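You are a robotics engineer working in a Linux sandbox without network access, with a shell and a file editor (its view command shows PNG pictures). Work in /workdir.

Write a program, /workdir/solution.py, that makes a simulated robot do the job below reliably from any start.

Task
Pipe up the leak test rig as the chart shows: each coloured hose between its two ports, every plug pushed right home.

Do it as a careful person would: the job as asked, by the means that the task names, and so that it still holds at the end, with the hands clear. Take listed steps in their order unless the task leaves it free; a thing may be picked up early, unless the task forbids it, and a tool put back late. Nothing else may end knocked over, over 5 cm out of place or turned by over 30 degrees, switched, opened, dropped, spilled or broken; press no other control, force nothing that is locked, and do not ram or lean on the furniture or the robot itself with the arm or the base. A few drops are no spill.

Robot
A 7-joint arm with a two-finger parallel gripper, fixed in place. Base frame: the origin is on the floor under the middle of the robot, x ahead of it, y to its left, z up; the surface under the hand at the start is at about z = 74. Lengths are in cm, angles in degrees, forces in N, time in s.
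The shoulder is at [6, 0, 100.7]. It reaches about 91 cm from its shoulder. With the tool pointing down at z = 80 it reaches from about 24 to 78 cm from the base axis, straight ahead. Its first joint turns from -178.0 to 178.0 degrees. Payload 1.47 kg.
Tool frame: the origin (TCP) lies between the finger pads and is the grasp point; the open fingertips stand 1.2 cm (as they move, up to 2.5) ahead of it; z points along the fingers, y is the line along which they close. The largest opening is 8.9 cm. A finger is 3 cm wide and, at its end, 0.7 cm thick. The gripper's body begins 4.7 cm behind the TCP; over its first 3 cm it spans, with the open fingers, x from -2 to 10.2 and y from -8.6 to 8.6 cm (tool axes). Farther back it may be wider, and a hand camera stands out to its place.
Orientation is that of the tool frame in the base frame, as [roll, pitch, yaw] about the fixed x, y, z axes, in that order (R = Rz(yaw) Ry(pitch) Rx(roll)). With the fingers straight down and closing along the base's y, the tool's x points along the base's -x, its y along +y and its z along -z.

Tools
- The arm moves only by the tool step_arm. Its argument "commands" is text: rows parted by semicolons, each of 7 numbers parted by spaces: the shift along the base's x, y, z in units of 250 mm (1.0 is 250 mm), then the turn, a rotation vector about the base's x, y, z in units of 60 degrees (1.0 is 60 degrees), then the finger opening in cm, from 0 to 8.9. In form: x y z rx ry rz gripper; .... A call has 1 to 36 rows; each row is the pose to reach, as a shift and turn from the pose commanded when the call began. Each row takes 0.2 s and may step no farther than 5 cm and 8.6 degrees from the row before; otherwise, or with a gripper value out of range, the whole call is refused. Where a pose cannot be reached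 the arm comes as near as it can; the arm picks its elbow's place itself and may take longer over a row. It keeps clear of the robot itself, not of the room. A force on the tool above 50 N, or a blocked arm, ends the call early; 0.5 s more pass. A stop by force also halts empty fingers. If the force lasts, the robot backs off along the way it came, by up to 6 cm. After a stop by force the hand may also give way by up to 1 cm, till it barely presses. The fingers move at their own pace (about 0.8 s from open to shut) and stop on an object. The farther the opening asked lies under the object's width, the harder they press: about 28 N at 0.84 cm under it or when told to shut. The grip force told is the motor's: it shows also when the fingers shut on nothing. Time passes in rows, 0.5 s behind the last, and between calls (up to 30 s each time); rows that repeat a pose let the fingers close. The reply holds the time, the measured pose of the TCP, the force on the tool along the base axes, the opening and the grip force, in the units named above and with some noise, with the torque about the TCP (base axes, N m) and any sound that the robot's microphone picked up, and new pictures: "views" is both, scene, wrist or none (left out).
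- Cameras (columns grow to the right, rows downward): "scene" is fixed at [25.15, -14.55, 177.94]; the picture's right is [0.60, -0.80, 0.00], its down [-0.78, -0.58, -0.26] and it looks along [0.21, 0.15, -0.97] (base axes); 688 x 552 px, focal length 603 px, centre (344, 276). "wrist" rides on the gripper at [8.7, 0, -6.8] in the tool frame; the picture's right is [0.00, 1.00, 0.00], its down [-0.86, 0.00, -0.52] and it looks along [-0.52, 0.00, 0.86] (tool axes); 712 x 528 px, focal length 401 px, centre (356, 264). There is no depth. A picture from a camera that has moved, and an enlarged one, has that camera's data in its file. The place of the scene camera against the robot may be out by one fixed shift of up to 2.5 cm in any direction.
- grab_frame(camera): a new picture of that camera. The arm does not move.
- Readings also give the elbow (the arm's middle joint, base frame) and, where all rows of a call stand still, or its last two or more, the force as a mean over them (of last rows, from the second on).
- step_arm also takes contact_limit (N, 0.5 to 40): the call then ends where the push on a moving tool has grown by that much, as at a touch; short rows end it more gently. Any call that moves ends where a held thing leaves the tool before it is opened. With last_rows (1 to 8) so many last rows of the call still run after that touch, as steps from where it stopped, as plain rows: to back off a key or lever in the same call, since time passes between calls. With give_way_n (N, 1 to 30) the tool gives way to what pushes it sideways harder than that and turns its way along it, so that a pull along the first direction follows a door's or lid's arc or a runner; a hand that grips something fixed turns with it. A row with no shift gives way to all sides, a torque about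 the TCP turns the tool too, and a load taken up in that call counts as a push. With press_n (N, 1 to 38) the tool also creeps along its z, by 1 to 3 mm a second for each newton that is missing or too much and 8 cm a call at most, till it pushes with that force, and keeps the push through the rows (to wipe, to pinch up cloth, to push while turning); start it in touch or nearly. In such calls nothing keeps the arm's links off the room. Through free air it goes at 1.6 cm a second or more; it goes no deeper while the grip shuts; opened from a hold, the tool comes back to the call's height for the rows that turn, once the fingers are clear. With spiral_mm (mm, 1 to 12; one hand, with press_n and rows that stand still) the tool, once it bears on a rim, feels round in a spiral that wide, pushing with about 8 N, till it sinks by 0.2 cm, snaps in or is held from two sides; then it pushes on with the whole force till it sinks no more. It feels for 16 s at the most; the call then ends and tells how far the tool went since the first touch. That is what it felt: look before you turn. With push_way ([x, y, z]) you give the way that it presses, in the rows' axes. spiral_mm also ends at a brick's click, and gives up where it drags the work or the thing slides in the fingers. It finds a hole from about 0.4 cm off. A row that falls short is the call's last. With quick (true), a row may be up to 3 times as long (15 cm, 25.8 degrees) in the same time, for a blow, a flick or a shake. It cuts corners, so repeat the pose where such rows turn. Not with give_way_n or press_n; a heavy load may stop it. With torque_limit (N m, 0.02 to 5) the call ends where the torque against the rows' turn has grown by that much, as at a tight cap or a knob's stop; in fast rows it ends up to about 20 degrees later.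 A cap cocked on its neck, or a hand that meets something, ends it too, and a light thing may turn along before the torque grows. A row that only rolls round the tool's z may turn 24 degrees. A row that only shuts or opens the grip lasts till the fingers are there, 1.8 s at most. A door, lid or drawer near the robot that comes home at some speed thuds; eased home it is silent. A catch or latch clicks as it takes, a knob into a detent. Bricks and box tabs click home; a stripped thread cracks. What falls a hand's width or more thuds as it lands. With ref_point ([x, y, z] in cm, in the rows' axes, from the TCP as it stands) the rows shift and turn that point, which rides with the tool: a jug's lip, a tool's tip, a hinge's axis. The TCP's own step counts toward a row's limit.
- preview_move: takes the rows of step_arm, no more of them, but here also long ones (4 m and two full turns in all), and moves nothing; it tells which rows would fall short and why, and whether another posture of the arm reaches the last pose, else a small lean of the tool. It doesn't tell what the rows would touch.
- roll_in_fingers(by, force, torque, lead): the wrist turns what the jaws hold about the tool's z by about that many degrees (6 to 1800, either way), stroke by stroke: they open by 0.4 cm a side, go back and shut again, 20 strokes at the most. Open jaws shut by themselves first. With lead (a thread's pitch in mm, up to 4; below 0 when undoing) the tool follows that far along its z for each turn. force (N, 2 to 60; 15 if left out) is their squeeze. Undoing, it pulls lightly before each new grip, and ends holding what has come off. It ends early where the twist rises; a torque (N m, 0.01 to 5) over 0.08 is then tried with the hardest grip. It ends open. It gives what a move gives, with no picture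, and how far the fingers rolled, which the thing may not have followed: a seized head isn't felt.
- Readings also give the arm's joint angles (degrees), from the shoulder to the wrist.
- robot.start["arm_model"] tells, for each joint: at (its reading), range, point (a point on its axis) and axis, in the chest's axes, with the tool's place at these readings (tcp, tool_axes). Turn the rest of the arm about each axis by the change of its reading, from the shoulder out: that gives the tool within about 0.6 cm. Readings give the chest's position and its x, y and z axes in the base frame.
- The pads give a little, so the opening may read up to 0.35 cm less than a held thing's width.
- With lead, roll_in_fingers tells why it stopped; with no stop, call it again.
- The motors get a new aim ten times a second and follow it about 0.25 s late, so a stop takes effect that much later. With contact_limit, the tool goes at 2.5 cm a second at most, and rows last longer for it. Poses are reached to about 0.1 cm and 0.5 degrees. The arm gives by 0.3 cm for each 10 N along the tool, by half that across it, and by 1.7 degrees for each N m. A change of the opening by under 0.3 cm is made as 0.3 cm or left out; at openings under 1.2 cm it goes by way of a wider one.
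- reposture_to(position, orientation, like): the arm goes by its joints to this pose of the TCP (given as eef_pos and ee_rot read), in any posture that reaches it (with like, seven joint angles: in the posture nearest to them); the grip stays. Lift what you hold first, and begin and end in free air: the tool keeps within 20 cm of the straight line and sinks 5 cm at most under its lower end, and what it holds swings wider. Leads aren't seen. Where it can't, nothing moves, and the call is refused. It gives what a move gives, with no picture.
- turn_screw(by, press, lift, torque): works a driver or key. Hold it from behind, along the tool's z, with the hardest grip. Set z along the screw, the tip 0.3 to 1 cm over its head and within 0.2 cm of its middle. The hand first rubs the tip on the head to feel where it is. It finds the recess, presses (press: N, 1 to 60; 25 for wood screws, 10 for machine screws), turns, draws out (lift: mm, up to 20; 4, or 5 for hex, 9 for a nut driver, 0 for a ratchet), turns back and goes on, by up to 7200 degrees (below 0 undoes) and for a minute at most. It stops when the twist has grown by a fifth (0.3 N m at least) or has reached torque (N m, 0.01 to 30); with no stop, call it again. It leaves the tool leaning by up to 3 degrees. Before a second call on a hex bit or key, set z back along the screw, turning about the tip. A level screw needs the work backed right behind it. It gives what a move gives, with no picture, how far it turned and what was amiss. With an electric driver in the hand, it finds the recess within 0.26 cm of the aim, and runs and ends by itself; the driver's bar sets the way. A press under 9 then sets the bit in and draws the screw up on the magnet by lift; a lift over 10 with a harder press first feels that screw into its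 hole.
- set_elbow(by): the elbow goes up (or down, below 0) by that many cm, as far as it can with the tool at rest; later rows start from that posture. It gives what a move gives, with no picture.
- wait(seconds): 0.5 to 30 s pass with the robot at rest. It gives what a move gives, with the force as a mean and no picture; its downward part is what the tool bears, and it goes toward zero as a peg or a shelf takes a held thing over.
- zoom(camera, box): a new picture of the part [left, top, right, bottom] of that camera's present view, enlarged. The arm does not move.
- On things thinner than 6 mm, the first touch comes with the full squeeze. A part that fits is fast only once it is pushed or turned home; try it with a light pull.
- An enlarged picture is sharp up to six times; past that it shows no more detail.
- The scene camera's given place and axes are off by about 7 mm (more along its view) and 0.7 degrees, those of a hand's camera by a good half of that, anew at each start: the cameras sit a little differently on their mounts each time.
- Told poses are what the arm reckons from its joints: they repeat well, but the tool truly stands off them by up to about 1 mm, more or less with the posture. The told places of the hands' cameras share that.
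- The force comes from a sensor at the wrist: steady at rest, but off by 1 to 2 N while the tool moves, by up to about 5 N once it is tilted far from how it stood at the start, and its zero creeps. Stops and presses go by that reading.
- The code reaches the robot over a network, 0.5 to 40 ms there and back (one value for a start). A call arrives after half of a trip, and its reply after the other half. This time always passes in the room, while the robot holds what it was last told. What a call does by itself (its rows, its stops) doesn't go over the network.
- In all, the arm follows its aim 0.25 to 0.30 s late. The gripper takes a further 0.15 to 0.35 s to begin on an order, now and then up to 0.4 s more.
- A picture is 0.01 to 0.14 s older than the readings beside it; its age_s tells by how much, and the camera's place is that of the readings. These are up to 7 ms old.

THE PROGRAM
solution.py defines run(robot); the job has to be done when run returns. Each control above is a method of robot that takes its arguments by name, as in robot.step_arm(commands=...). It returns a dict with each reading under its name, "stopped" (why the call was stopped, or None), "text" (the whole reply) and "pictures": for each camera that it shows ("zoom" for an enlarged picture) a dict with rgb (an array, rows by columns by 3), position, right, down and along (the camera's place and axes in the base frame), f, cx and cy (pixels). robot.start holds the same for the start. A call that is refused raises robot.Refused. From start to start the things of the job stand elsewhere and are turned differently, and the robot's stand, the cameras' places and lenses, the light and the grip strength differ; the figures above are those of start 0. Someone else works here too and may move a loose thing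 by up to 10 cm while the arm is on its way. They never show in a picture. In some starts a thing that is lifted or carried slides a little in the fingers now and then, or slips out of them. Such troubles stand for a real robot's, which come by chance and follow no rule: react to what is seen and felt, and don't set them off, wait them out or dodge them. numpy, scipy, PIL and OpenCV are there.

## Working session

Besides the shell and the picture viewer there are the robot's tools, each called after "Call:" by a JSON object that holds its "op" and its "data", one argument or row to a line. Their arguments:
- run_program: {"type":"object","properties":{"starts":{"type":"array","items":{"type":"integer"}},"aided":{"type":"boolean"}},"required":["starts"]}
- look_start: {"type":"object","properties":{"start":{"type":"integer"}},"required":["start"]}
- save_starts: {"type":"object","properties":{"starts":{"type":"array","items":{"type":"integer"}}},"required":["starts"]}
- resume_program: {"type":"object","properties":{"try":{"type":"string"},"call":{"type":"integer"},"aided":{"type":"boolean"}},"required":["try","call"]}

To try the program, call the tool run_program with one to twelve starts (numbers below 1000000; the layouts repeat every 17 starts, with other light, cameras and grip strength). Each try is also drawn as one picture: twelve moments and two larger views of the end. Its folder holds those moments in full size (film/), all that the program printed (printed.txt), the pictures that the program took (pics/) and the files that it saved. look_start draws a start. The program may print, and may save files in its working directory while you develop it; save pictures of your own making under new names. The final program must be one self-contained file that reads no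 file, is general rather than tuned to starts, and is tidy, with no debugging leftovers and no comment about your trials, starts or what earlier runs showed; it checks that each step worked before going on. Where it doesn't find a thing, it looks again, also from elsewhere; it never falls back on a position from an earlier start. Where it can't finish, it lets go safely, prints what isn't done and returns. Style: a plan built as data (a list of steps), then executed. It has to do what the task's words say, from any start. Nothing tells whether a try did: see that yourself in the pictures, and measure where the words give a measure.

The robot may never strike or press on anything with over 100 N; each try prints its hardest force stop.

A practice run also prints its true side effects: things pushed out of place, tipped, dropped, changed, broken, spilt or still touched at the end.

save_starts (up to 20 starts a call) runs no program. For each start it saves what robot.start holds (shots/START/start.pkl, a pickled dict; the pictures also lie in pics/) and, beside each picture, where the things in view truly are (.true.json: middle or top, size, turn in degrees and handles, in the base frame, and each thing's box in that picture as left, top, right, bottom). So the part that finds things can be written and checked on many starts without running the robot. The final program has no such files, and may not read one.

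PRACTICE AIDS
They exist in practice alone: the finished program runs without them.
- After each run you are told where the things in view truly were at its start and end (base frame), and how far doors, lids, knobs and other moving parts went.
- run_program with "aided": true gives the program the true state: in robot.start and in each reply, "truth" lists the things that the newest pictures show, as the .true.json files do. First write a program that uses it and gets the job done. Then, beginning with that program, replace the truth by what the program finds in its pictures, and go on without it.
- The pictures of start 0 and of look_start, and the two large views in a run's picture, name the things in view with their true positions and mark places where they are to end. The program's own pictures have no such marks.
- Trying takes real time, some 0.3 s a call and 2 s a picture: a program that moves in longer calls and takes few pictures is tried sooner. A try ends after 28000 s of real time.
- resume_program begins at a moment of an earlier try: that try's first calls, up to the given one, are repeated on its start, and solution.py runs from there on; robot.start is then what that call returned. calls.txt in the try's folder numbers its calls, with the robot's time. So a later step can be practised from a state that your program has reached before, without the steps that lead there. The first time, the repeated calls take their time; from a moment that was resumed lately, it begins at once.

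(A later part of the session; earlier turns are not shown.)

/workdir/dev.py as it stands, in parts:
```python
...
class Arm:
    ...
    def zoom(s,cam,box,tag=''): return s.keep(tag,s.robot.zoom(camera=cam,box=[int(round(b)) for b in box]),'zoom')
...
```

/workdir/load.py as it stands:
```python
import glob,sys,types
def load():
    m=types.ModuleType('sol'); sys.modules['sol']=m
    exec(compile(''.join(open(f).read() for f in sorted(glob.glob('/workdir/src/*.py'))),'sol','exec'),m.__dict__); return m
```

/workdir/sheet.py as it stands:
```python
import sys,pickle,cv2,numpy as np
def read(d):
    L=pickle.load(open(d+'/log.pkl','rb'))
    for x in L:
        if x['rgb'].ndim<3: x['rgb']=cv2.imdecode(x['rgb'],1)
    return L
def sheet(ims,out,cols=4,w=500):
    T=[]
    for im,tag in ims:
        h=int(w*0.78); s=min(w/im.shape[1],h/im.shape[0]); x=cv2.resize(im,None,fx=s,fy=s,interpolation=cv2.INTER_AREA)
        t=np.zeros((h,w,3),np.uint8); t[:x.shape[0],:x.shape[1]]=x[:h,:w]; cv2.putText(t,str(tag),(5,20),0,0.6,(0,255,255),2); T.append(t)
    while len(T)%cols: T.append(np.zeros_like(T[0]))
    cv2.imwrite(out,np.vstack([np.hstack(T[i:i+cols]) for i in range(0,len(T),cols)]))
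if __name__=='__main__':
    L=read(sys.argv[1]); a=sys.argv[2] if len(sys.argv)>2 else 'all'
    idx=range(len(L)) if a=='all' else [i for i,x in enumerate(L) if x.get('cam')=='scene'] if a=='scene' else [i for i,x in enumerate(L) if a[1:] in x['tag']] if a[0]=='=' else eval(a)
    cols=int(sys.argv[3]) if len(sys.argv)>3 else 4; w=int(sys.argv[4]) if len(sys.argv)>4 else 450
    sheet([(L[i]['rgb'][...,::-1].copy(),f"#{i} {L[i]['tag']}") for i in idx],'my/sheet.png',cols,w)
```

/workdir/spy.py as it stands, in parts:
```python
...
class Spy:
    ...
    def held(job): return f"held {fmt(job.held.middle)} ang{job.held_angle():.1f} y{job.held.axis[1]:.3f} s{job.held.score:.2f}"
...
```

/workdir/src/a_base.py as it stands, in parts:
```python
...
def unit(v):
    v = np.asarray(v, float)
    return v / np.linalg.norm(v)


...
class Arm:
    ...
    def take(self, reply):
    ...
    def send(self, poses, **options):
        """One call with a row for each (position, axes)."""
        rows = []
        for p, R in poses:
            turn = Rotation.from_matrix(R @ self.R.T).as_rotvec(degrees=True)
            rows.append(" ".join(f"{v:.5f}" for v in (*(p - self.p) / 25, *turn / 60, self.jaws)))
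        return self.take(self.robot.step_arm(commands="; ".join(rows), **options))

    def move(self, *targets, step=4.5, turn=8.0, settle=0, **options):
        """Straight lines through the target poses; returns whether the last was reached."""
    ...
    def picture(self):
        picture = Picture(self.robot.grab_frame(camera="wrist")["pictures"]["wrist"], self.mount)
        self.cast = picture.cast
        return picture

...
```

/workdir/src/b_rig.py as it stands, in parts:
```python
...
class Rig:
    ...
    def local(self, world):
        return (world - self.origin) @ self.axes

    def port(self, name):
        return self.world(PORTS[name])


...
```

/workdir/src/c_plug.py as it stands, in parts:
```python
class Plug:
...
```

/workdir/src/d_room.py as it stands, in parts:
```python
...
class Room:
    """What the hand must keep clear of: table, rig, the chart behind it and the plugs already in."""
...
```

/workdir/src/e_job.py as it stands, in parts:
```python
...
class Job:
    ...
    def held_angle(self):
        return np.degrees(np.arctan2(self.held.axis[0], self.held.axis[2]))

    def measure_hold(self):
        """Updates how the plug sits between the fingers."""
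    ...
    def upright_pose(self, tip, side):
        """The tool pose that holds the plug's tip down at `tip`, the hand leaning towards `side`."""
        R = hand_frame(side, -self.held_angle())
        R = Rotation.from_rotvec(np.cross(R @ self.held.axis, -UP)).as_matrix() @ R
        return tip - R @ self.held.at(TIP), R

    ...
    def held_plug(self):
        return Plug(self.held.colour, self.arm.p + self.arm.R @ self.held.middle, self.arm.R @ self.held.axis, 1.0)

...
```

```bash
cd /workdir; cat > prof.py <<'E'
import sys,re,numpy as np,pickle
d=sys.argv[1]; want=[int(x) for x in sys.argv[2:]]
o,right,_=pickle.load(open(d+'/rig.pkl','rb')); a=np.radians(right); A=np.array([[np.cos(a),np.sin(a),0],[-np.sin(a),np.cos(a),0],[0,0,1]])
L=open(d+'/trace.txt').read().splitlines(); k=-1
def P(l): 
    m=re.search(r'\d \[([^]]*)\] \[([^]]*)\] F \[([^]]*)\] op ([\d.]+)',l); return [np.array(eval(m.group(i))) for i in (1,2,3,4)]
for i,l in enumerate(L):
    if l.startswith('> connect'): c=l
    if l.startswith('< measure_hold'): mh=l
    if l.startswith('> press'):
        k+=1
        if k not in want: continue
        print(k,c,mh[15:120],L[i-1].split()[0],re.search(r'q \[[^]]*\]',L[i-1]).group(0)); p0,r0,f0,_=P(L[i-1]); j=i+1; out=[]
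        while L[j].startswith('   '):
            p,r,f,op=P(L[j]); dp=A@(p-p0); df=A@(f-f0)
            out.append(f"({dp[0]:.2f} {dp[1]:.2f} {dp[2]:.2f}|{df[0]:.0f} {df[1]:.0f} {df[2]:.0f}){'SNAP' if 'snap' in L[j] else ''}"); j+=1
        print('   ',' '.join(out),op)
E
python3 prof.py runs/014_start8 0 6 7 8 10; python3 prof.py runs/014_start10 1 4 6 7
```

```text
0 > connect blue AIR IN  held [-0.35 -0.13 2.82] ang30.0 y-0.145 s0.92 err[0.13 -0.00 0.23] yaw89 tilt8/8 prior err[0.01 -0.07 0.3 50 q [69, 30, -22, 103, 47, 65, 69]
    (0.01 0.01 -0.29|-0 -0 0) (0.01 0.03 -0.56|0 -0 2) (0.03 0.06 -0.64|0 -1 4) (-0.03 0.11 -0.76|1 -0 7) (-0.04 0.15 -1.05|-1 -1 7) (-0.03 0.16 -1.05|1 -3 12) (-0.01 0.18 -1.07|0 -3 16) (0.01 0.22 -1.09|1 -2 18) (0.02 0.25 -1.11|1 -3 22) (0.04 0.26 -1.13|1 -3 25) (0.06 0.25 -1.16|1 -3 27) (0.08 0.25 -1.27|0 -1 26) (0.16 0.21 -1.67|0 -1 25) (0.16 0.23 -1.68|2 -2 28) (0.16 0.23 -1.70|1 -2 31) (0.15 0.22 -1.82|2 -3 32) (0.16 0.21 -1.85|1 -3 35) (0.16 0.22 -1.93|1 -2 36) (0.19 0.09 -1.86|-4 13 1) 1.52
6 > connect red OPEN A  held [-0.04 -0.02 3.38] ang42.4 y-0.026 s0.94 err[-0.00 0.02 -0.08] yaw-97 tilt2/5 prior err[-0.04 0.04 0 304 q [20, 19, 13, 123, 55, 48, 57]
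    (0.01 0.06 -0.31|0 0 -0) (-0.05 0.06 -0.65|0 -0 0) (-0.01 0.07 -0.79|-1 0 3) (-0.04 0.09 -1.02|-0 -1 4) (-0.06 0.10 -1.16|-1 -1 8) (0.04 0.10 -1.43|0 -2 7) (0.06 0.13 -1.45|1 -4 14) (0.06 0.13 -1.46|0 -3 16) (0.08 0.16 -1.50|-0 -2 19) (0.11 0.20 -1.54|-0 -2 22) (0.13 0.22 -1.57|-0 -2 25) (0.13 0.22 -1.66|0 -2 26) (0.16 0.18 -1.74|-0 -2 28) (0.11 0.18 -1.90|-0 -3 30) (0.11 0.16 -1.92|0 -3 32) (0.18 -0.09 -2.72|1 -2 23)SNAP (0.14 -0.13 -2.69|1 7 2) 1.48
7 > connect red A OPEN  held [-0.38 -0.02 2.77] ang30.0 y-0.028 s0.54 err[0.04 0.04 -0.03] yaw155 tilt1/3 prior err[0.01 0.04 0.0 349 q [58, 42, -24, 84, 49, 71, 61]
    (-0.01 -0.01 -0.30|0 0 0) (0.00 0.03 -0.60|0 0 0) (0.00 0.01 -0.71|-0 -1 2) (-0.01 -0.01 -0.80|-1 -1 5) (0.04 0.02 -0.92|-1 -2 8) (0.01 -0.00 -1.25|0 -2 8) (0.01 -0.03 -1.31|0 -4 11) (0.04 -0.01 -1.38|-0 -3 14) (0.04 -0.01 -1.43|-0 -4 17) (0.02 -0.04 -1.44|-1 -3 18) (0.03 -0.04 -1.63|0 -3 18) (0.03 -0.04 -1.63|0 -4 21) (0.03 -0.06 -1.65|-0 -4 24) (0.03 -0.07 -1.67|-0 -3 26) (0.03 -0.10 -1.70|-0 -4 29)SNAP (0.01 -0.17 -1.66|-1 11 0) 1.52
8 > connect yellow SHUT B  held [-0.52 -0.10 3.04] ang29.9 y-0.109 s0.95 err[0.06 -0.03 0.03] yaw101 tilt6/6 prior err[-0.03 -0.07 0 411 q [62, 26, -20, 108, 44, 63, 63]
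    (-0.00 -0.03 -0.31|-0 -0 0) (0.06 -0.01 -0.60|-0 -0 1) (0.07 0.01 -0.78|0 -1 3) (0.05 0.05 -0.89|1 -1 6) (0.04 0.05 -1.21|0 1 4) (0.05 0.08 -1.23|0 -2 10) (0.09 0.16 -1.26|0 -3 13) (0.09 0.21 -1.28|0 -3 18) (0.10 0.23 -1.30|-0 -4 21) (0.08 0.23 -1.31|-0 -3 24) (0.09 0.25 -1.33|-1 -2 26) (0.09 0.19 -1.61|0 -1 25) (0.09 0.21 -1.74|0 -2 27) (0.09 0.20 -1.78|-0 -1 28) (0.07 0.18 -1.92|-0 -2 30) (0.07 0.18 -2.08|-0 -3 32) (0.06 0.14 -2.17|-0 -3 33) (0.06 0.13 -2.28|-0 -1 34) (0.07 0.13 -2.42|0 -1 35) (0.08 0.12 -2.58|0 -2 36) (0.08 0.12 -2.59|0 -4 40) (0.04 0.06 -2.45|-2 13 2) 1.48
10 > connect yellow SHUT B  held [-0.56 -0.03 2.74] ang30.3 y-0.028 s0.95 err[0.10 0.05 -0.07] yaw88 tilt2/3 prior err[0.10 0.01 -0.1 490 q [44, 23, 0, 114, 39, 53, 63]
    (-0.01 0.02 -0.35|0 0 0) (-0.04 0.06 -0.64|-0 0 0) (-0.13 0.10 -0.83|-2 0 3) (-0.13 0.08 -0.93|-2 0 5) (-0.15 0.11 -1.30|-1 -1 5) (-0.14 0.09 -1.33|-0 -1 9) (-0.12 0.11 -1.39|-0 -3 13) (-0.08 0.10 -1.49|1 -4 17) (-0.08 0.09 -1.54|1 -3 19) (-0.04 0.07 -2.00|-0 -1 15)SNAP (-0.04 0.08 -2.00|0 -3 18) (-0.06 0.04 -1.98|-1 4 3) 1.48
1 > connect blue IN AIR  held [-0.44 0.09 2.83] ang30.4 y0.105 s0.75 err[0.12 -0.07 0.02] yaw-36 tilt6/6 prior err[0.16 0.02 0.16] 64 q [47, 26, -1, 109, 43, 48, 59]
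    (-0.01 0.02 -0.30|-0 -0 0) (-0.01 0.00 -0.63|-0 0 0) (0.04 -0.01 -0.75|0 -1 3) (0.03 0.01 -0.89|0 -3 6) (0.06 -0.01 -1.20|-0 0 5) (0.07 -0.00 -1.21|1 -4 10) (0.08 -0.01 -1.22|0 -5 15) (0.10 -0.03 -1.23|-0 -4 17) (0.10 -0.04 -1.24|0 -4 20) (0.11 -0.07 -1.27|-0 -3 21) (0.11 -0.09 -1.30|0 -4 23) (0.12 -0.06 -1.40|0 -4 25) (0.13 -0.10 -1.42|1 -4 28) (0.14 -0.13 -1.54|-0 -2 28) (0.18 -0.12 -1.79|0 -0 26) (0.20 -0.13 -1.99|1 -2 28) (0.20 -0.13 -1.99|-0 -2 30) (0.20 -0.13 -2.00|1 -2 33) (0.20 -0.13 -2.00|-0 -2 36) (0.20 -0.13 -2.01|0 -4 39) (0.20 -0.19 -1.96|-3 17 -0) 1.47
4 > connect yellow SHUT B  held [-0.23 -0.10 3.13] ang41.9 y-0.106 s0.96 err[-0.03 0.04 -0.03] yaw100 tilt6/7 prior err[-0.10 -0.03  276 q [59, 22, -22, 119, 55, 67, 50]
    (0.01 -0.00 -0.31|-0 0 0) (0.03 0.04 -0.59|0 0 0) (0.08 0.08 -0.77|0 -0 3) (0.06 0.08 -0.88|1 -1 6) (0.08 0.13 -1.00|1 -1 11) (0.10 0.14 -1.26|0 -0 10) (0.16 0.18 -1.36|0 -1 14) (0.18 0.22 -1.40|1 -2 18) (0.17 0.24 -1.43|0 -2 19) (0.18 0.26 -1.45|1 -2 23) (0.19 0.30 -1.48|0 -2 26) (0.21 0.32 -1.50|0 -3 30) (0.21 0.32 -1.52|0 -2 33) (0.24 0.31 -1.74|0 -2 32) (0.28 0.29 -2.00|1 -1 31) (0.29 0.28 -2.21|0 -2 31) (0.30 0.23 -2.35|1 -1 33) (0.32 0.23 -2.47|1 -2 34) (0.33 0.20 -2.63|1 -2 36) (0.35 0.20 -2.69|0 -2 37) (0.37 0.10 -2.55|0 9 4) 1.52
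6 > connect yellow SHUT B  held [-0.10 -0.00 2.90] ang42.4 y-0.002 s0.98 err[0.14 -0.10 0.01] yaw117 tilt0/4 prior err[0.14 -0.10 -0 376 q [45, 18, -6, 124, 54, 58, 46]
    (-0.01 0.00 -0.32|0 0 0) (-0.01 0.03 -0.63|0 0 -0) (0.06 0.07 -0.83|1 0 3) (0.04 0.07 -0.95|1 -1 7) (0.04 0.09 -1.26|0 0 6) (0.05 0.09 -1.27|0 -2 13) (0.07 0.13 -1.31|0 -2 16) (0.09 0.13 -1.38|1 -3 19) (0.11 0.13 -1.45|-0 -2 21) (0.13 0.14 -1.54|-0 -1 24) (0.17 0.17 -1.65|-0 -2 25) (0.23 0.12 -2.07|1 -1 20)SNAP (0.24 0.13 -2.08|1 -3 26) (0.23 0.09 -2.05|0 6 4) 1.47
7 > connect yellow B SHUT  held [-0.51 0.08 2.80] ang30.1 y0.086 s0.92 err[0.08 -0.14 0.10] yaw-34 tilt5/6 prior err[0.13 -0.09 0.13 416 q [45, 28, -12, 104, 44, 58, 51]
    (0.01 0.06 -0.09|0 -1 4) (-0.04 0.05 -0.71|0 -0 -1) (-0.03 0.06 -0.88|-0 -0 1) (-0.01 0.11 -0.89|-1 -2 6) (0.00 0.10 -0.89|-1 -2 10) (0.01 0.16 -0.91|-0 -3 15) (0.04 0.17 -0.92|-1 -3 16) (0.04 0.17 -0.93|-1 -3 19) (0.05 0.19 -0.93|0 -2 21) (0.06 0.21 -0.95|-0 -3 24) (0.05 0.19 -1.02|-0 -3 26) (0.02 0.19 -1.22|-1 -2 26) (0.04 0.16 -1.40|-1 0 24) (0.03 0.21 -1.58|-0 -0 26) (0.01 0.24 -1.71|-1 -1 28) (0.01 0.24 -1.74|-0 -1 30) (0.01 0.24 -1.74|-0 -2 32) (0.01 0.23 -1.73|-0 -4 36) (0.01 0.21 -1.74|-0 -3 38) (0.02 -0.35 -1.73|1 3 6) 1.47
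```

```bash
cd /workdir; python3 sheet.py runs/014_start13 scene 5 390
```

```text
(no output)
```

View /workdir/my/sheet.png

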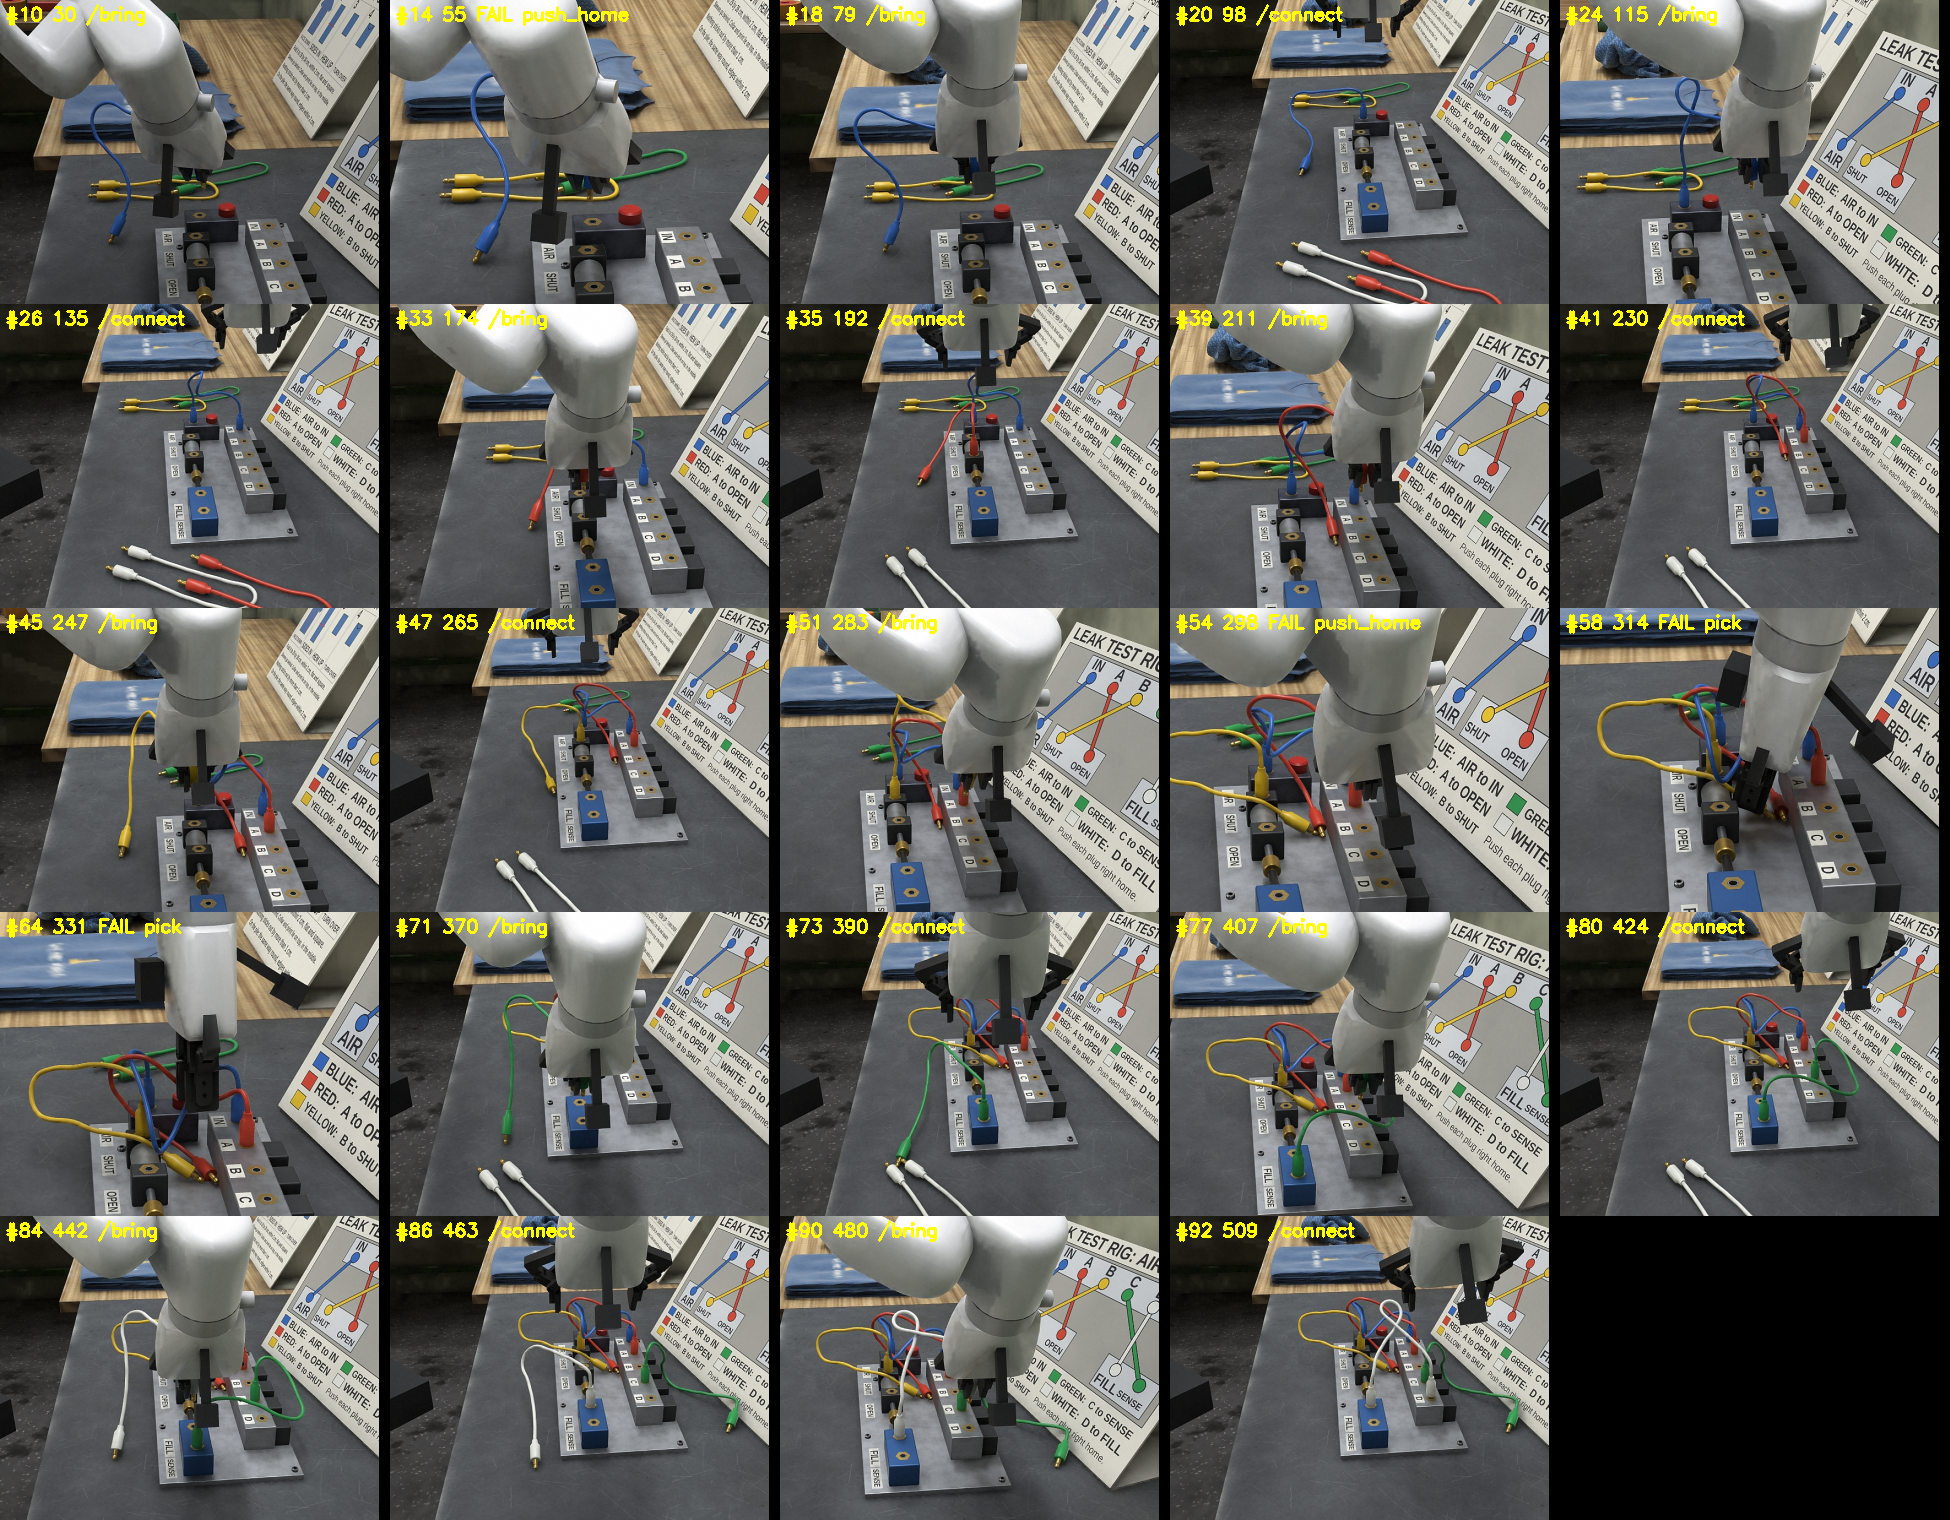

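```bash
cd /workdir; grep -n '^   \(20[5-9]\|21[01]\|44[4-9]\|45[0-9]\|46[0-2]\) ' runs/014_start13/trace.txt | sed -e 's/ q \[[^]]*\]//' -e 's/^[0-9]*: *//' | cut -c1-170; grep -oh "'heard': '[^']*'" runs/014*/trace.txt | sort | uniq -c; sed -n '/^   79 /,/^   82 /p' runs/014_start13/trace.txt | cut -c1-160; sed -n 79,82p runs/014_start13/calls.txt
cat > exp.py <<'E'
import sys,pickle,numpy as np
sys.path.insert(0,'/workdir')
from load import load; S=load()
from scipy.spatial.transform import Rotation as Ro
UP=S.UP
def setup(robot,run,colour,middle,ang,y=0.0):
    job=S.Job(robot); o,r,m=pickle.load(open(f'/workdir/runs/{run}/rig.pkl','rb'))
    job.rig=S.Rig(o,r); job.room=S.Room(job.rig); job.arm.mount=m; job.arm.jaws=0.0; job.width=1.5
    a=np.radians(ang); job.held=S.Plug(colour,middle,[np.sin(a),y,np.cos(a)]); job.arm.picture(); return job
def truth(job):
    r=job.arm.robot.zoom(camera='wrist',box=[206,200,506,500]); c=job.held_plug().middle
    T=[t for t in r.get('truth',[]) if t['name']==job.held.colour+' hose plug']
    return min(T,key=lambda t:np.linalg.norm(t['centre']-c)) if T else None
def turned(pose,tip,a,b):
    p,R=pose; y=R[:,1]; E=Ro.from_rotvec(np.radians(a)*y+np.radians(b)*np.cross(y,UP)).as_matrix()
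    return tip+E@(p-tip),E@R
def true_angle(job):
    arm=job.arm; p,R=arm.p,arm.R; c=job.held_plug().middle; out=[]
    for a in (15,-15):
        arm.move(turned((p,R),c,a,0),settle=1); t=truth(job); ax=job.held_plug().axis
        out.append(t['tilt']-np.degrees(np.arccos(-ax[2])))
    arm.move((p,R),settle=1)
    return (out[0]-out[1])/2
def push(job,port,side,a=0,b=0,top=24,gain=0.045,ff=0.25):
    arm,rig=job.arm,job.rig; mouth=rig.port(port)
    arm.move(turned(job.upright_pose(mouth+0.4*UP,side),mouth+0.4*UP,a,b),step=1.5,settle=2)
    p0,w,aim,out=arm.p,arm.force,arm.p,[]; radial=S.unit(mouth*[1,1,0]); after=0
    for i in range(24):
        f=arm.force-w
        if f[2]>top or after>2: break
        dz=0.3 if f[2]<8 else 0.15
        step=np.r_[np.clip(gain*f[:2],-.2,.2),-dz]-(ff*dz*radial if f[2]>3 else 0)
        aim=aim+step; arm.send([(arm.p+step,arm.R)])
        f=(arm.force-w)@rig.axes; d=(arm.p-p0)@rig.axes; snap='snap' in str(arm.reading.get('heard')); after+=snap or after>0
        if f[2]>5: out.append(f"({d[2]:.2f}|{f[0]:.0f} {f[1]:.0f} {f[2]:.0f}){'SNAP' if snap else ''}")
    t=truth(job)
    print(f'a{a} b{b}',' '.join(out),'lat',np.round(d[:2],2),'true',np.round(rig.local(np.array(t['centre']))-S.PORTS[port],2),t['tilt'])
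    arm.send([(arm.p+(arm.p-aim),arm.R)]*2)
    peak=0
    for i in range(12):
        arm.send([(arm.p+0.2*UP,arm.R)]); peak=min(peak,(arm.force-w)[2])
        if arm.reading.get('heard'): print('   heard',arm.reading['heard'])
    arm.move((arm.p+2.5*UP,arm.R)); print('   pull',round(peak,1))
E
cat > solution.py <<'E'
import sys
sys.path.insert(0,'/workdir')
from exp import *
def run(robot):
    job=setup(robot,'014_start13','blue',[-0.6,0,2.9],30.3); side=job.rig.right
    print(truth(job))
    for a,b in ((0,0),(4,0),(-4,0),(0,4),(0,-4),(8,0),(-8,0)):
        job.measure_hold(); e=true_angle(job); h=job.held
        print('held',np.round(h.middle,2),round(job.held_angle(),1),round(h.axis[1],3),'inplane err',round(e,1))
        if abs(e)>0.7:
            g=h.at(-0.9); ax=Ro.from_rotvec([0,np.radians(e),0]).apply(h.axis); job.held=S.Plug(h.colour,g+0.9*ax,ax)
        push(job,'AIR',side,a,b)
E
```

```text
205 step_a 5 {'contact_limit': 6} 286.9 [32.62, 32.53, 77.55] [-144, -32, -102] F [-0.5, -0.1, 1.0] op 2.96 stopped in row 5: the force on the tool changed by as much as 
206 step_a 1  288.1 [32.63, 32.52, 77.55] [-144, -32, -102] F [-0.2, -0.2, 0.4] op 1.48  
207 step_a 4  289.5 [28.72, 30.95, 84.35] [-144, -32, -102] F [0.1, 0.0, -0.2] op 1.48  
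208 step_a 36  297.4 [35.77, 33.28, 91.55] [135, -16, 26] F [0.1, 0.3, -1.0] op 1.48  
209 step_a 16  301.2 [37.51, 32.65, 94.96] [-144, -32, -102] F [-0.3, 0.0, -0.3] op 1.48  {'heard': 'pop'}
210 step_a 22  306.2 [45.81, 46.76, 87.35] [-180, 30, -45] F [-0.1, -0.2, -0.1] op 1.48  
211 pic#39 zoom scene
444 step_a 5  645.7 [49.66, 29.03, 83.3] [180, 30, -45] F [-0.2, 0.8, 1.6] op 1.48  
445 step_a 1  646.5 [49.71, 29.06, 83.03] [180, 30, -45] F [0.0, 1.2, 2.3] op 1.48  
446 step_a 1  647.3 [49.72, 29.08, 82.74] [180, 30, -45] F [0.0, 1.4, 2.6] op 1.48  
447 step_a 1  648.1 [49.68, 29.05, 82.42] [180, 30, -45] F [-0.4, 0.5, 3.0] op 1.48  
448 step_a 1  648.9 [49.7, 29.03, 82.27] [180, 30, -45] F [-1.4, -0.2, 6.1] op 1.48  
449 step_a 1  649.8 [49.68, 29.05, 82.19] [180, 30, -45] F [-1.7, -0.2, 9.0] op 1.48  
450 step_a 1  650.6 [49.73, 29.04, 81.97] [180, 30, -45] F [-2.1, -0.6, 11.6] op 1.48  
451 step_a 1  651.4 [49.75, 29.04, 81.93] [-180, 30, -45] F [-2.2, -0.1, 14.2] op 1.48  
452 step_a 1  652.2 [49.75, 29.06, 81.83] [-180, 30, -45] F [-2.9, -1.6, 18.8] op 1.48  
453 step_a 1  653.0 [49.75, 29.05, 81.79] [-180, 30, -45] F [-2.9, -1.4, 20.7] op 1.48  
454 step_a 1  653.8 [49.77, 29.04, 81.71] [-180, 30, -44] F [-2.2, -0.3, 22.7] op 1.48  
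455 step_a 1  654.7 [49.79, 28.97, 81.16] [-180, 30, -45] F [1.0, 0.4, 16.2] op 1.48  {'heard': 'snap'}
456 step_a 1  655.5 [49.81, 28.97, 81.16] [-180, 30, -45] F [-0.5, -0.8, 20.4] op 1.48  
457 step_a 1  656.3 [49.76, 28.97, 81.19] [-180, 29, -45] F [6.8, 4.4, 2.7] op 1.48  
458 step_a 1  658.0 [49.73, 28.98, 81.21] [-179, 29, -45] F [-1.5, 0.6, 0.4] op 2.76  
459 step_a 5 {'contact_limit': 15} 659.6 [50.69, 27.49, 82.49] [180, 30, -45] F [-2.2, 1.9, -0.5] op 2.76  
460 step_a 1  661.0 [50.78, 27.5, 82.5] [179, 30, -45] F [-0.9, 2.8, 0.1] op 1.88  
461 step_a 6  662.8 [52.43, 26.16, 98.94] [180, 30, -45] F [-0.3, 0.1, -0.4] op 1.88  {'heard': 'pop'}
462 step_a 1  664.6 [52.44, 26.15, 98.94] [180, 30, -45] F [-0.5, 0.0, 0.0] op 8.88  
      2 'heard': 'pop'
     26 'heard': 'snap'
      1 'heard': 'thud'
   79 pic#18 zoom scene
< bring lean 0
> push_home AIR -44.95658161035505 
> measure_hold held [-0.63 -0.00 2.91] ang30.2 y-0.000 s0.00
   80 pic#19 zoom wrist
< measure_hold held [-0.60 -0.01 2.94] ang30.6 y-0.011 s0.88 err[0.00 0.02 -0.01] yaw48 tilt1/3 prior err[-0.01 0.01 0.02] yaw59 tilt0/3
   81 step_a 5  124.1 [32.63, 47.44, 83.29] [179, 31, -45] F [-0.2, 0.1, 0.1] op 1.48 q [47, 24, 4, 113, 40, 49, 68]  
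> press 83.29 
   82 step_a 1  124.9 [32.6, 47.43, 82.99] [179, 31, -45] F [-0.3, 0.1, 0.1] op 1.48 q [47, 24, 4, 113, 40, 48, 67]  
79 122.4 s zoom
80 122.5 s zoom
81 124.1 s step_arm
82 124.9 s step_arm
```

Call:
{"op": "resume_program", "data": {
  "try": "014_start13",
  "call": 79,
  "aided": true
}}

```text
start 13: the program ran to its end; ended at 324 s after 251 calls; force stops 0; side effects: blue hose b is still touched; picture: runs/015_start13/film.png
truly, at the start (base frame, cm): blue air hose middle [28.2, 54.1, 74.3]; blue hose plug middle [19.0, 51.1, 74.7], turned -80.0 degrees; blue hose plug middle [19.8, 47.0, 74.7], turned -80.0 degrees; red air hose middle [67.2, 22.5, 74.5]; red hose plug middle [56.2, 22.0, 74.7], turned -77.0 degrees; red hose plug middle [57.9, 17.4, 74.8], turned -74.0 degrees; yellow air hose middle [17.1, 58.3, 74.7]; yellow hose plug middle [7.7, 53.0, 74.7], turned -47.0 degrees; yellow hose plug middle [10.5, 49.9, 74.7], turned -47.0 degrees; green air hose middle [20.2, 70.3, 74.3]; green hose plug middle [14.7, 61.0, 74.7], turned -19.0 degrees; green hose plug middle [18.7, 59.6, 74.7], turned -19.0 degrees; white air hose middle [58.1, 18.1, 74.3]; white hose plug middle [47.4, 17.0, 74.7], turned -74.0 degrees; white hose plug middle [48.7, 13.0, 74.7], turned -73.0 degrees
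truly, at the end (base frame, cm): blue air hose middle [25.5, 42.8, 85.5]; blue hose plug middle [32.2, 38.4, 75.9], turned 20.0 degrees; blue hose plug middle [31.4, 48.7, 84.8], turned 55.0 degrees; red air hose middle [67.2, 22.5, 74.5]; red hose plug middle [56.2, 22.0, 74.7], turned -77.0 degrees; red hose plug middle [57.9, 17.4, 74.8], turned -74.0 degrees; yellow air hose middle [17.1, 58.3, 74.7]; yellow hose plug middle [7.7, 53.0, 74.7], turned -47.0 degrees; yellow hose plug middle [10.5, 49.9, 74.7], turned -47.0 degrees; green air hose middle [20.2, 70.3, 74.3]; green hose plug middle [14.7, 61.0, 74.7], turned -19.0 degrees; green hose plug middle [18.7, 59.6, 74.7], turned -19.0 degrees; white air hose middle [58.1, 18.1, 74.3]; white hose plug middle [47.4, 17.0, 74.7], turned -74.0 degrees; white hose plug middle [48.7, 13.0, 74.7], turned -73.0 degrees; hose chart middle [60.6, 62.0, 87.3], turned -31.0 degrees
{'name': 'blue hose plug', 'centre': [31.1, 48.9, 84.7], 'size': [1.5, 1.5, 4.8], 'yaw': 61.0, 'tilt': 3, 'foot_top_z': [82.3, 87.1]}
held [-0.59 -0.01  2.92] 30.7 -0.011 inplane err 1.4
a0 b0 (-0.93|-0 0 5) (-1.35|0 -0 8) (-1.39|0 -0 10) (-1.42|0 -1 12) (-1.45|0 -0 13) (-1.49|-1 -1 14) (-1.52|-1 0 16) (-1.97|-0 2 12)SNAP (-1.97|0 1 14) (-1.97|1 -1 17) lat [-0.04  0.07] true [-0.02  0.1   0.91] 1
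   heard pop
   pull -9.2
held [-0.63 -0.01  2.86] 32.2 -0.008 inplane err 0.6
a4 b0 (-0.90|0 0 5) (-1.22|-0 -0 10) (-1.23|1 -2 12) (-1.24|-0 -1 14) (-1.26|-1 0 15) (-1.28|-0 -1 18) (-1.31|-0 -0 19) (-1.33|0 -1 21) (-1.36|0 -0 22) (-1.48|0 0 23) (-1.57|0 1 23) (-1.61|1 -0 25) lat [0.11 0.08] true [-0.16  0.1   1.31] 4
   pull -3.3
held [-0.75  0.    2.74] 32.1 0.005 inplane err -0.9
a-4 b0 (-0.89|-0 0 5) (-1.24|0 -2 11) (-1.25|0 0 11) (-1.26|-1 0 12) (-1.27|1 -2 16) (-1.28|1 -1 17) (-1.29|-0 0 20) (-1.31|-0 -1 22) (-1.32|-0 0 23) (-1.36|-0 -1 26) lat [-0.1   0.06] true [0.12 0.1  1.51] 5
   pull -3.8
held [-0.82  0.    2.69] 31.5 0.003 inplane err 2.4
a0 b4 (-0.38|-0 -2 8) (-0.38|-0 -0 10) (-0.38|1 -1 12) (-0.39|-1 0 13) (-0.39|-0 -1 16) (-0.39|-0 -0 18) (-0.41|-0 -1 21) (-0.41|-1 0 22) (-0.48|-2 1 22) (-0.57|-2 -1 24) lat [-0.27 -0.03] true [-0.09  0.17  2.31] 8
   pull -0.3
held [-0.81  0.01  2.65] 34.2 0.01 inplane err 8.4
a0 b-4 (-0.91|-1 0 6) (-1.23|-1 2 6) (-1.24|0 -1 12) (-1.24|0 -1 14) (-1.26|-0 -1 16) (-1.26|0 -0 18) (-1.28|-0 -1 21) (-1.28|-1 0 22) (-1.30|-0 -0 24) (-1.36|1 -0 26) lat [-0.07  0.1 ] true [-0.02 -0.04  1.51] 5
   pull -4.8
held [-0.66 -0.01  2.62] 42.4 -0.01 inplane err 0.7
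a8 b0 (-0.90|-0 -0 7) (-0.99|0 -2 10) (-1.03|-0 1 11) (-1.03|-0 0 13) (-1.29|1 0 12) (-1.29|0 -1 15) (-1.29|0 -0 17) (-1.30|1 -1 18) (-1.30|1 -0 21) (-1.31|-0 -0 22) (-1.34|-0 -0 25) lat [0.11 0.01] true [-0.23  0.03  1.61] 6
   pull -4.2
held [-0.73  0.01  2.55] 42.8 0.006 inplane err -3.1
a-8 b0 (-0.86|-1 0 7) (-0.93|0 -0 11) (-0.96|0 -1 13) (-0.98|-0 0 15) (-1.11|-1 0 16) (-1.12|-0 -1 18) (-1.13|-0 -0 20) (-1.14|0 -1 23) (-1.15|0 -0 25) lat [-0.13  0.03] true [0.33 0.03 1.71] 9
   pull -4.5
```

```bash
cd /workdir; grep '^   \(20[1-9]\|210\) ' runs/014_start13/trace.txt | grep -o ' 2[01][0-9] [a-z_]*\|q \[[^]]*\]' | tr '\n' ' '; echo; for s in 0 8 10 13; do grep -h -B1 "'snap'" runs/014_start$s/trace.txt | grep 'step_a 1 ' | grep -v snap | grep -o 'F \[[^]]*\]' | awk -F, '{printf "%s", $3}'; grep -oh 'grip_force: [0-9.]*' runs/014_start$s/trace.txt | head -2 | tr '\n' ' '; echo; done
cat >> exp.py <<'E'
def wrench(job,w,m0):
    arm=job.arm; f=arm.force-w; tip=arm.R@job.held.at(1.8)
    m=np.array(arm.reading['moment'])-m0-np.cross(tip,f)/100
    y=arm.R[:,1]; return f,np.array([m@y,m@np.cross(y,UP)])
def push2(job,port,side,a=0,b=0,top=15):
    arm,rig=job.arm,job.rig; mouth=rig.port(port)
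    arm.move(turned(job.upright_pose(mouth+0.4*UP,side),mouth+0.4*UP,a,b),step=1.5,settle=3)
    p0,w,aim,out=arm.p,arm.force,arm.p,[]; radial=S.unit(mouth*[1,1,0])
    M=[arm.reading['moment']]+[arm.take(arm.robot.wait(seconds=0.5))['moment'] for i in range(3)]; m0=np.mean(M,axis=0)
    for i in range(24):
        f=arm.force-w
        if f[2]>top or (f[2]>8 and p0[2]-arm.p[2]<0.7): break
        dz=0.3 if f[2]<8 else 0.15
        step=np.r_[np.clip(0.045*f[:2],-.2,.2),-dz]-(0.25*dz*radial if f[2]>3 else 0)
        aim=aim+step; arm.send([(arm.p+step,arm.R)])
        f,m=wrench(job,w,m0); d=(arm.p-p0)@rig.axes
        if f[2]>5: out.append(f"({d[2]:.2f}|{f[2]:.0f}|{100*m[0]:.0f} {100*m[1]:.0f})"+('SNAP' if arm.reading.get('heard') else ''))
    W=[]
    for i in range(4): arm.take(arm.robot.wait(seconds=0.5)); W.append(wrench(job,w,m0)[1]*100)
    t=truth(job)
    print(f'a{a} b{b}',' '.join(out),'wait',np.round(np.mean(W,0),1),np.round(np.std(W,0),1),'true',np.round(rig.local(np.array(t['centre']))-S.PORTS[port],2),t['tilt'])
    arm.send([(arm.p+(arm.p-aim),arm.R)]*2); arm.move((arm.p+4*UP,arm.R),step=0.5)
E
cat > solution.py <<'E'
import sys
sys.path.insert(0,'/workdir')
from exp import *
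def run(robot):
    job=setup(robot,'014_start13','blue',[-0.6,0,2.9],30.3); side=job.rig.right
    job.measure_hold(); h=job.held; g=h.at(-0.9); ax=Ro.from_rotvec([0,np.radians(2),0]).apply(h.axis); job.held=S.Plug(h.colour,g+0.9*ax,ax)
    for a,b in ((0,0),(4,0),(-4,0),(0,4),(0,-4),(7,0),(-7,0),(0,0)):
        push2(job,'AIR',side,a,b,13)
E
```

```text
 201 step_a q [74, 15, 0, 123, -39, 78, -172]  202 step_a q [74, 20, 0, 124, -40, 73, -169]  203 pic  204 step_a q [72, 25, -1, 122, -43, 68, -168]  205 step_a q [71, 27, -1, 121, -44, 66, -167]  206 step_a q [71, 27, -1, 121, -44, 66, -167]  207 step_a q [72, 14, 2, 127, -40, 74, -170]  208 step_a q [85, 14, -18, 116, -38, 77, 65]  209 step_a q [93, 12, -29, 114, -38, 79, 170]  210 step_a q [52, 36, -16, 86, 43, 70, 64] 
 18.5] 16.5] 17.5] 26.1] 15.9] 19.4]grip_force: 27.6 
 31.7] 26.2] 18.9] 19.0]grip_force: 28.1 
 17.2] 28.1] 24.5] 26.3] 16.9] 30.2]grip_force: 27.9 grip_force: 28.1 
 17.7] 19.3] 17.8] 17.5] 16.5] 18.9] 22.7]
```

Call:
{"op": "resume_program", "data": {
  "try": "014_start13",
  "call": 79,
  "aided": true
}}

```text
start 13: the program ran to its end; ended at 276 s after 159 calls; force stops 0; side effects: blue hose b is still touched; picture: runs/016_start13/film.png
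truly, at the start (base frame, cm): blue air hose middle [28.2, 54.1, 74.3]; blue hose plug middle [19.0, 51.1, 74.7], turned -80.0 degrees; blue hose plug middle [19.8, 47.0, 74.7], turned -80.0 degrees; red air hose middle [67.2, 22.5, 74.5]; red hose plug middle [56.2, 22.0, 74.7], turned -77.0 degrees; red hose plug middle [57.9, 17.4, 74.8], turned -74.0 degrees; yellow air hose middle [17.1, 58.3, 74.7]; yellow hose plug middle [7.7, 53.0, 74.7], turned -47.0 degrees; yellow hose plug middle [10.5, 49.9, 74.7], turned -47.0 degrees; green air hose middle [20.2, 70.3, 74.3]; green hose plug middle [14.7, 61.0, 74.7], turned -19.0 degrees; green hose plug middle [18.7, 59.6, 74.7], turned -19.0 degrees; white air hose middle [58.1, 18.1, 74.3]; white hose plug middle [47.4, 17.0, 74.7], turned -74.0 degrees; white hose plug middle [48.7, 13.0, 74.7], turned -73.0 degrees
truly, at the end (base frame, cm): blue air hose middle [25.9, 42.5, 83.6]; blue hose plug middle [34.0, 36.4, 75.5], turned 22.0 degrees; blue hose plug middle [31.3, 48.9, 83.6], turned 58.0 degrees; red air hose middle [67.2, 22.5, 74.5]; red hose plug middle [56.2, 22.0, 74.7], turned -77.0 degrees; red hose plug middle [57.9, 17.4, 74.8], turned -74.0 degrees; yellow air hose middle [17.1, 58.3, 74.7]; yellow hose plug middle [7.7, 53.0, 74.7], turned -47.0 degrees; yellow hose plug middle [10.5, 49.9, 74.7], turned -47.0 degrees; green air hose middle [20.2, 70.3, 74.3]; green hose plug middle [14.7, 61.0, 74.7], turned -19.0 degrees; green hose plug middle [18.7, 59.6, 74.7], turned -19.0 degrees; white air hose middle [58.1, 18.1, 74.3]; white hose plug middle [47.4, 17.0, 74.7], turned -74.0 degrees; white hose plug middle [48.7, 13.0, 74.7], turned -73.0 degrees; hose chart middle [60.6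, 62.0, 87.3], turned -31.0 degrees
a0 b0 (-0.93|5|-2 -0) (-1.33|8|-5 2) (-1.40|11|-4 2) (-1.44|12|-4 1) (-1.48|14|-5 -1) wait [-5.5 -0.6] [1.6 0.7] true [0.05 0.03 1.41] 2
a4 b0 (-0.91|6|1 6) (-1.21|5|-2 4) (-1.23|10|-4 0) (-1.24|12|-4 1) (-1.26|12|-4 2) (-1.32|15|-2 2) wait [-5.1  3.1] [0.7 1.3] true [-0.16  0.1   1.51] 4
a-4 b0 (-0.98|5|-9 -3) (-1.04|7|-4 -1) (-1.31|8|-6 1) (-1.31|13|-2 1) wait [-3.4  0.5] [1.  0.6] true [0.19 0.03 1.61] 5
a0 b4 (-0.99|8|-4 -5) (-1.28|8|-0 -1) (-1.28|10|1 -2) (-1.31|12|2 -0) (-1.33|14|2 -4) wait [ 1.3 -3.5] [1.3 0.8] true [0.05 0.17 1.51] 3
a0 b-4 (-0.97|6|-0 -3) (-1.04|9|2 -3) (-1.28|6|-1 -3) (-1.29|12|1 -3) (-1.29|13|3 -2) wait [-1.8 -3.1] [0.6 1.1] true [ 0.05 -0.11  1.61] 5
a7 b0 (-0.91|6|-0 1) (-0.98|9|-2 3) (-1.02|10|1 -3) (-1.27|8|-7 2) (-1.26|10|-5 1) (-1.27|13|-3 0) (-1.27|14|-3 2) wait [-4.8 -0. ] [0.7 1.5] true [-0.23  0.03  1.61] 5
a-7 b0 (-0.89|6|9 -3) (-0.93|9|8 -1) (-1.00|11|4 -3) (-1.04|12|5 -3) (-1.05|14|2 -2) wait [ 5.2 -2.6] [1.6 0.4] true [0.33 0.03 1.81] 9
a0 b0 (-0.98|5|2 1) (-1.41|8|3 1) (-1.48|11|0 1) (-1.51|13|0 2) (-1.55|14|5 2) wait [3.4 3.8] [1.2 1.2] true [0.05 0.03 1.41] 2
```

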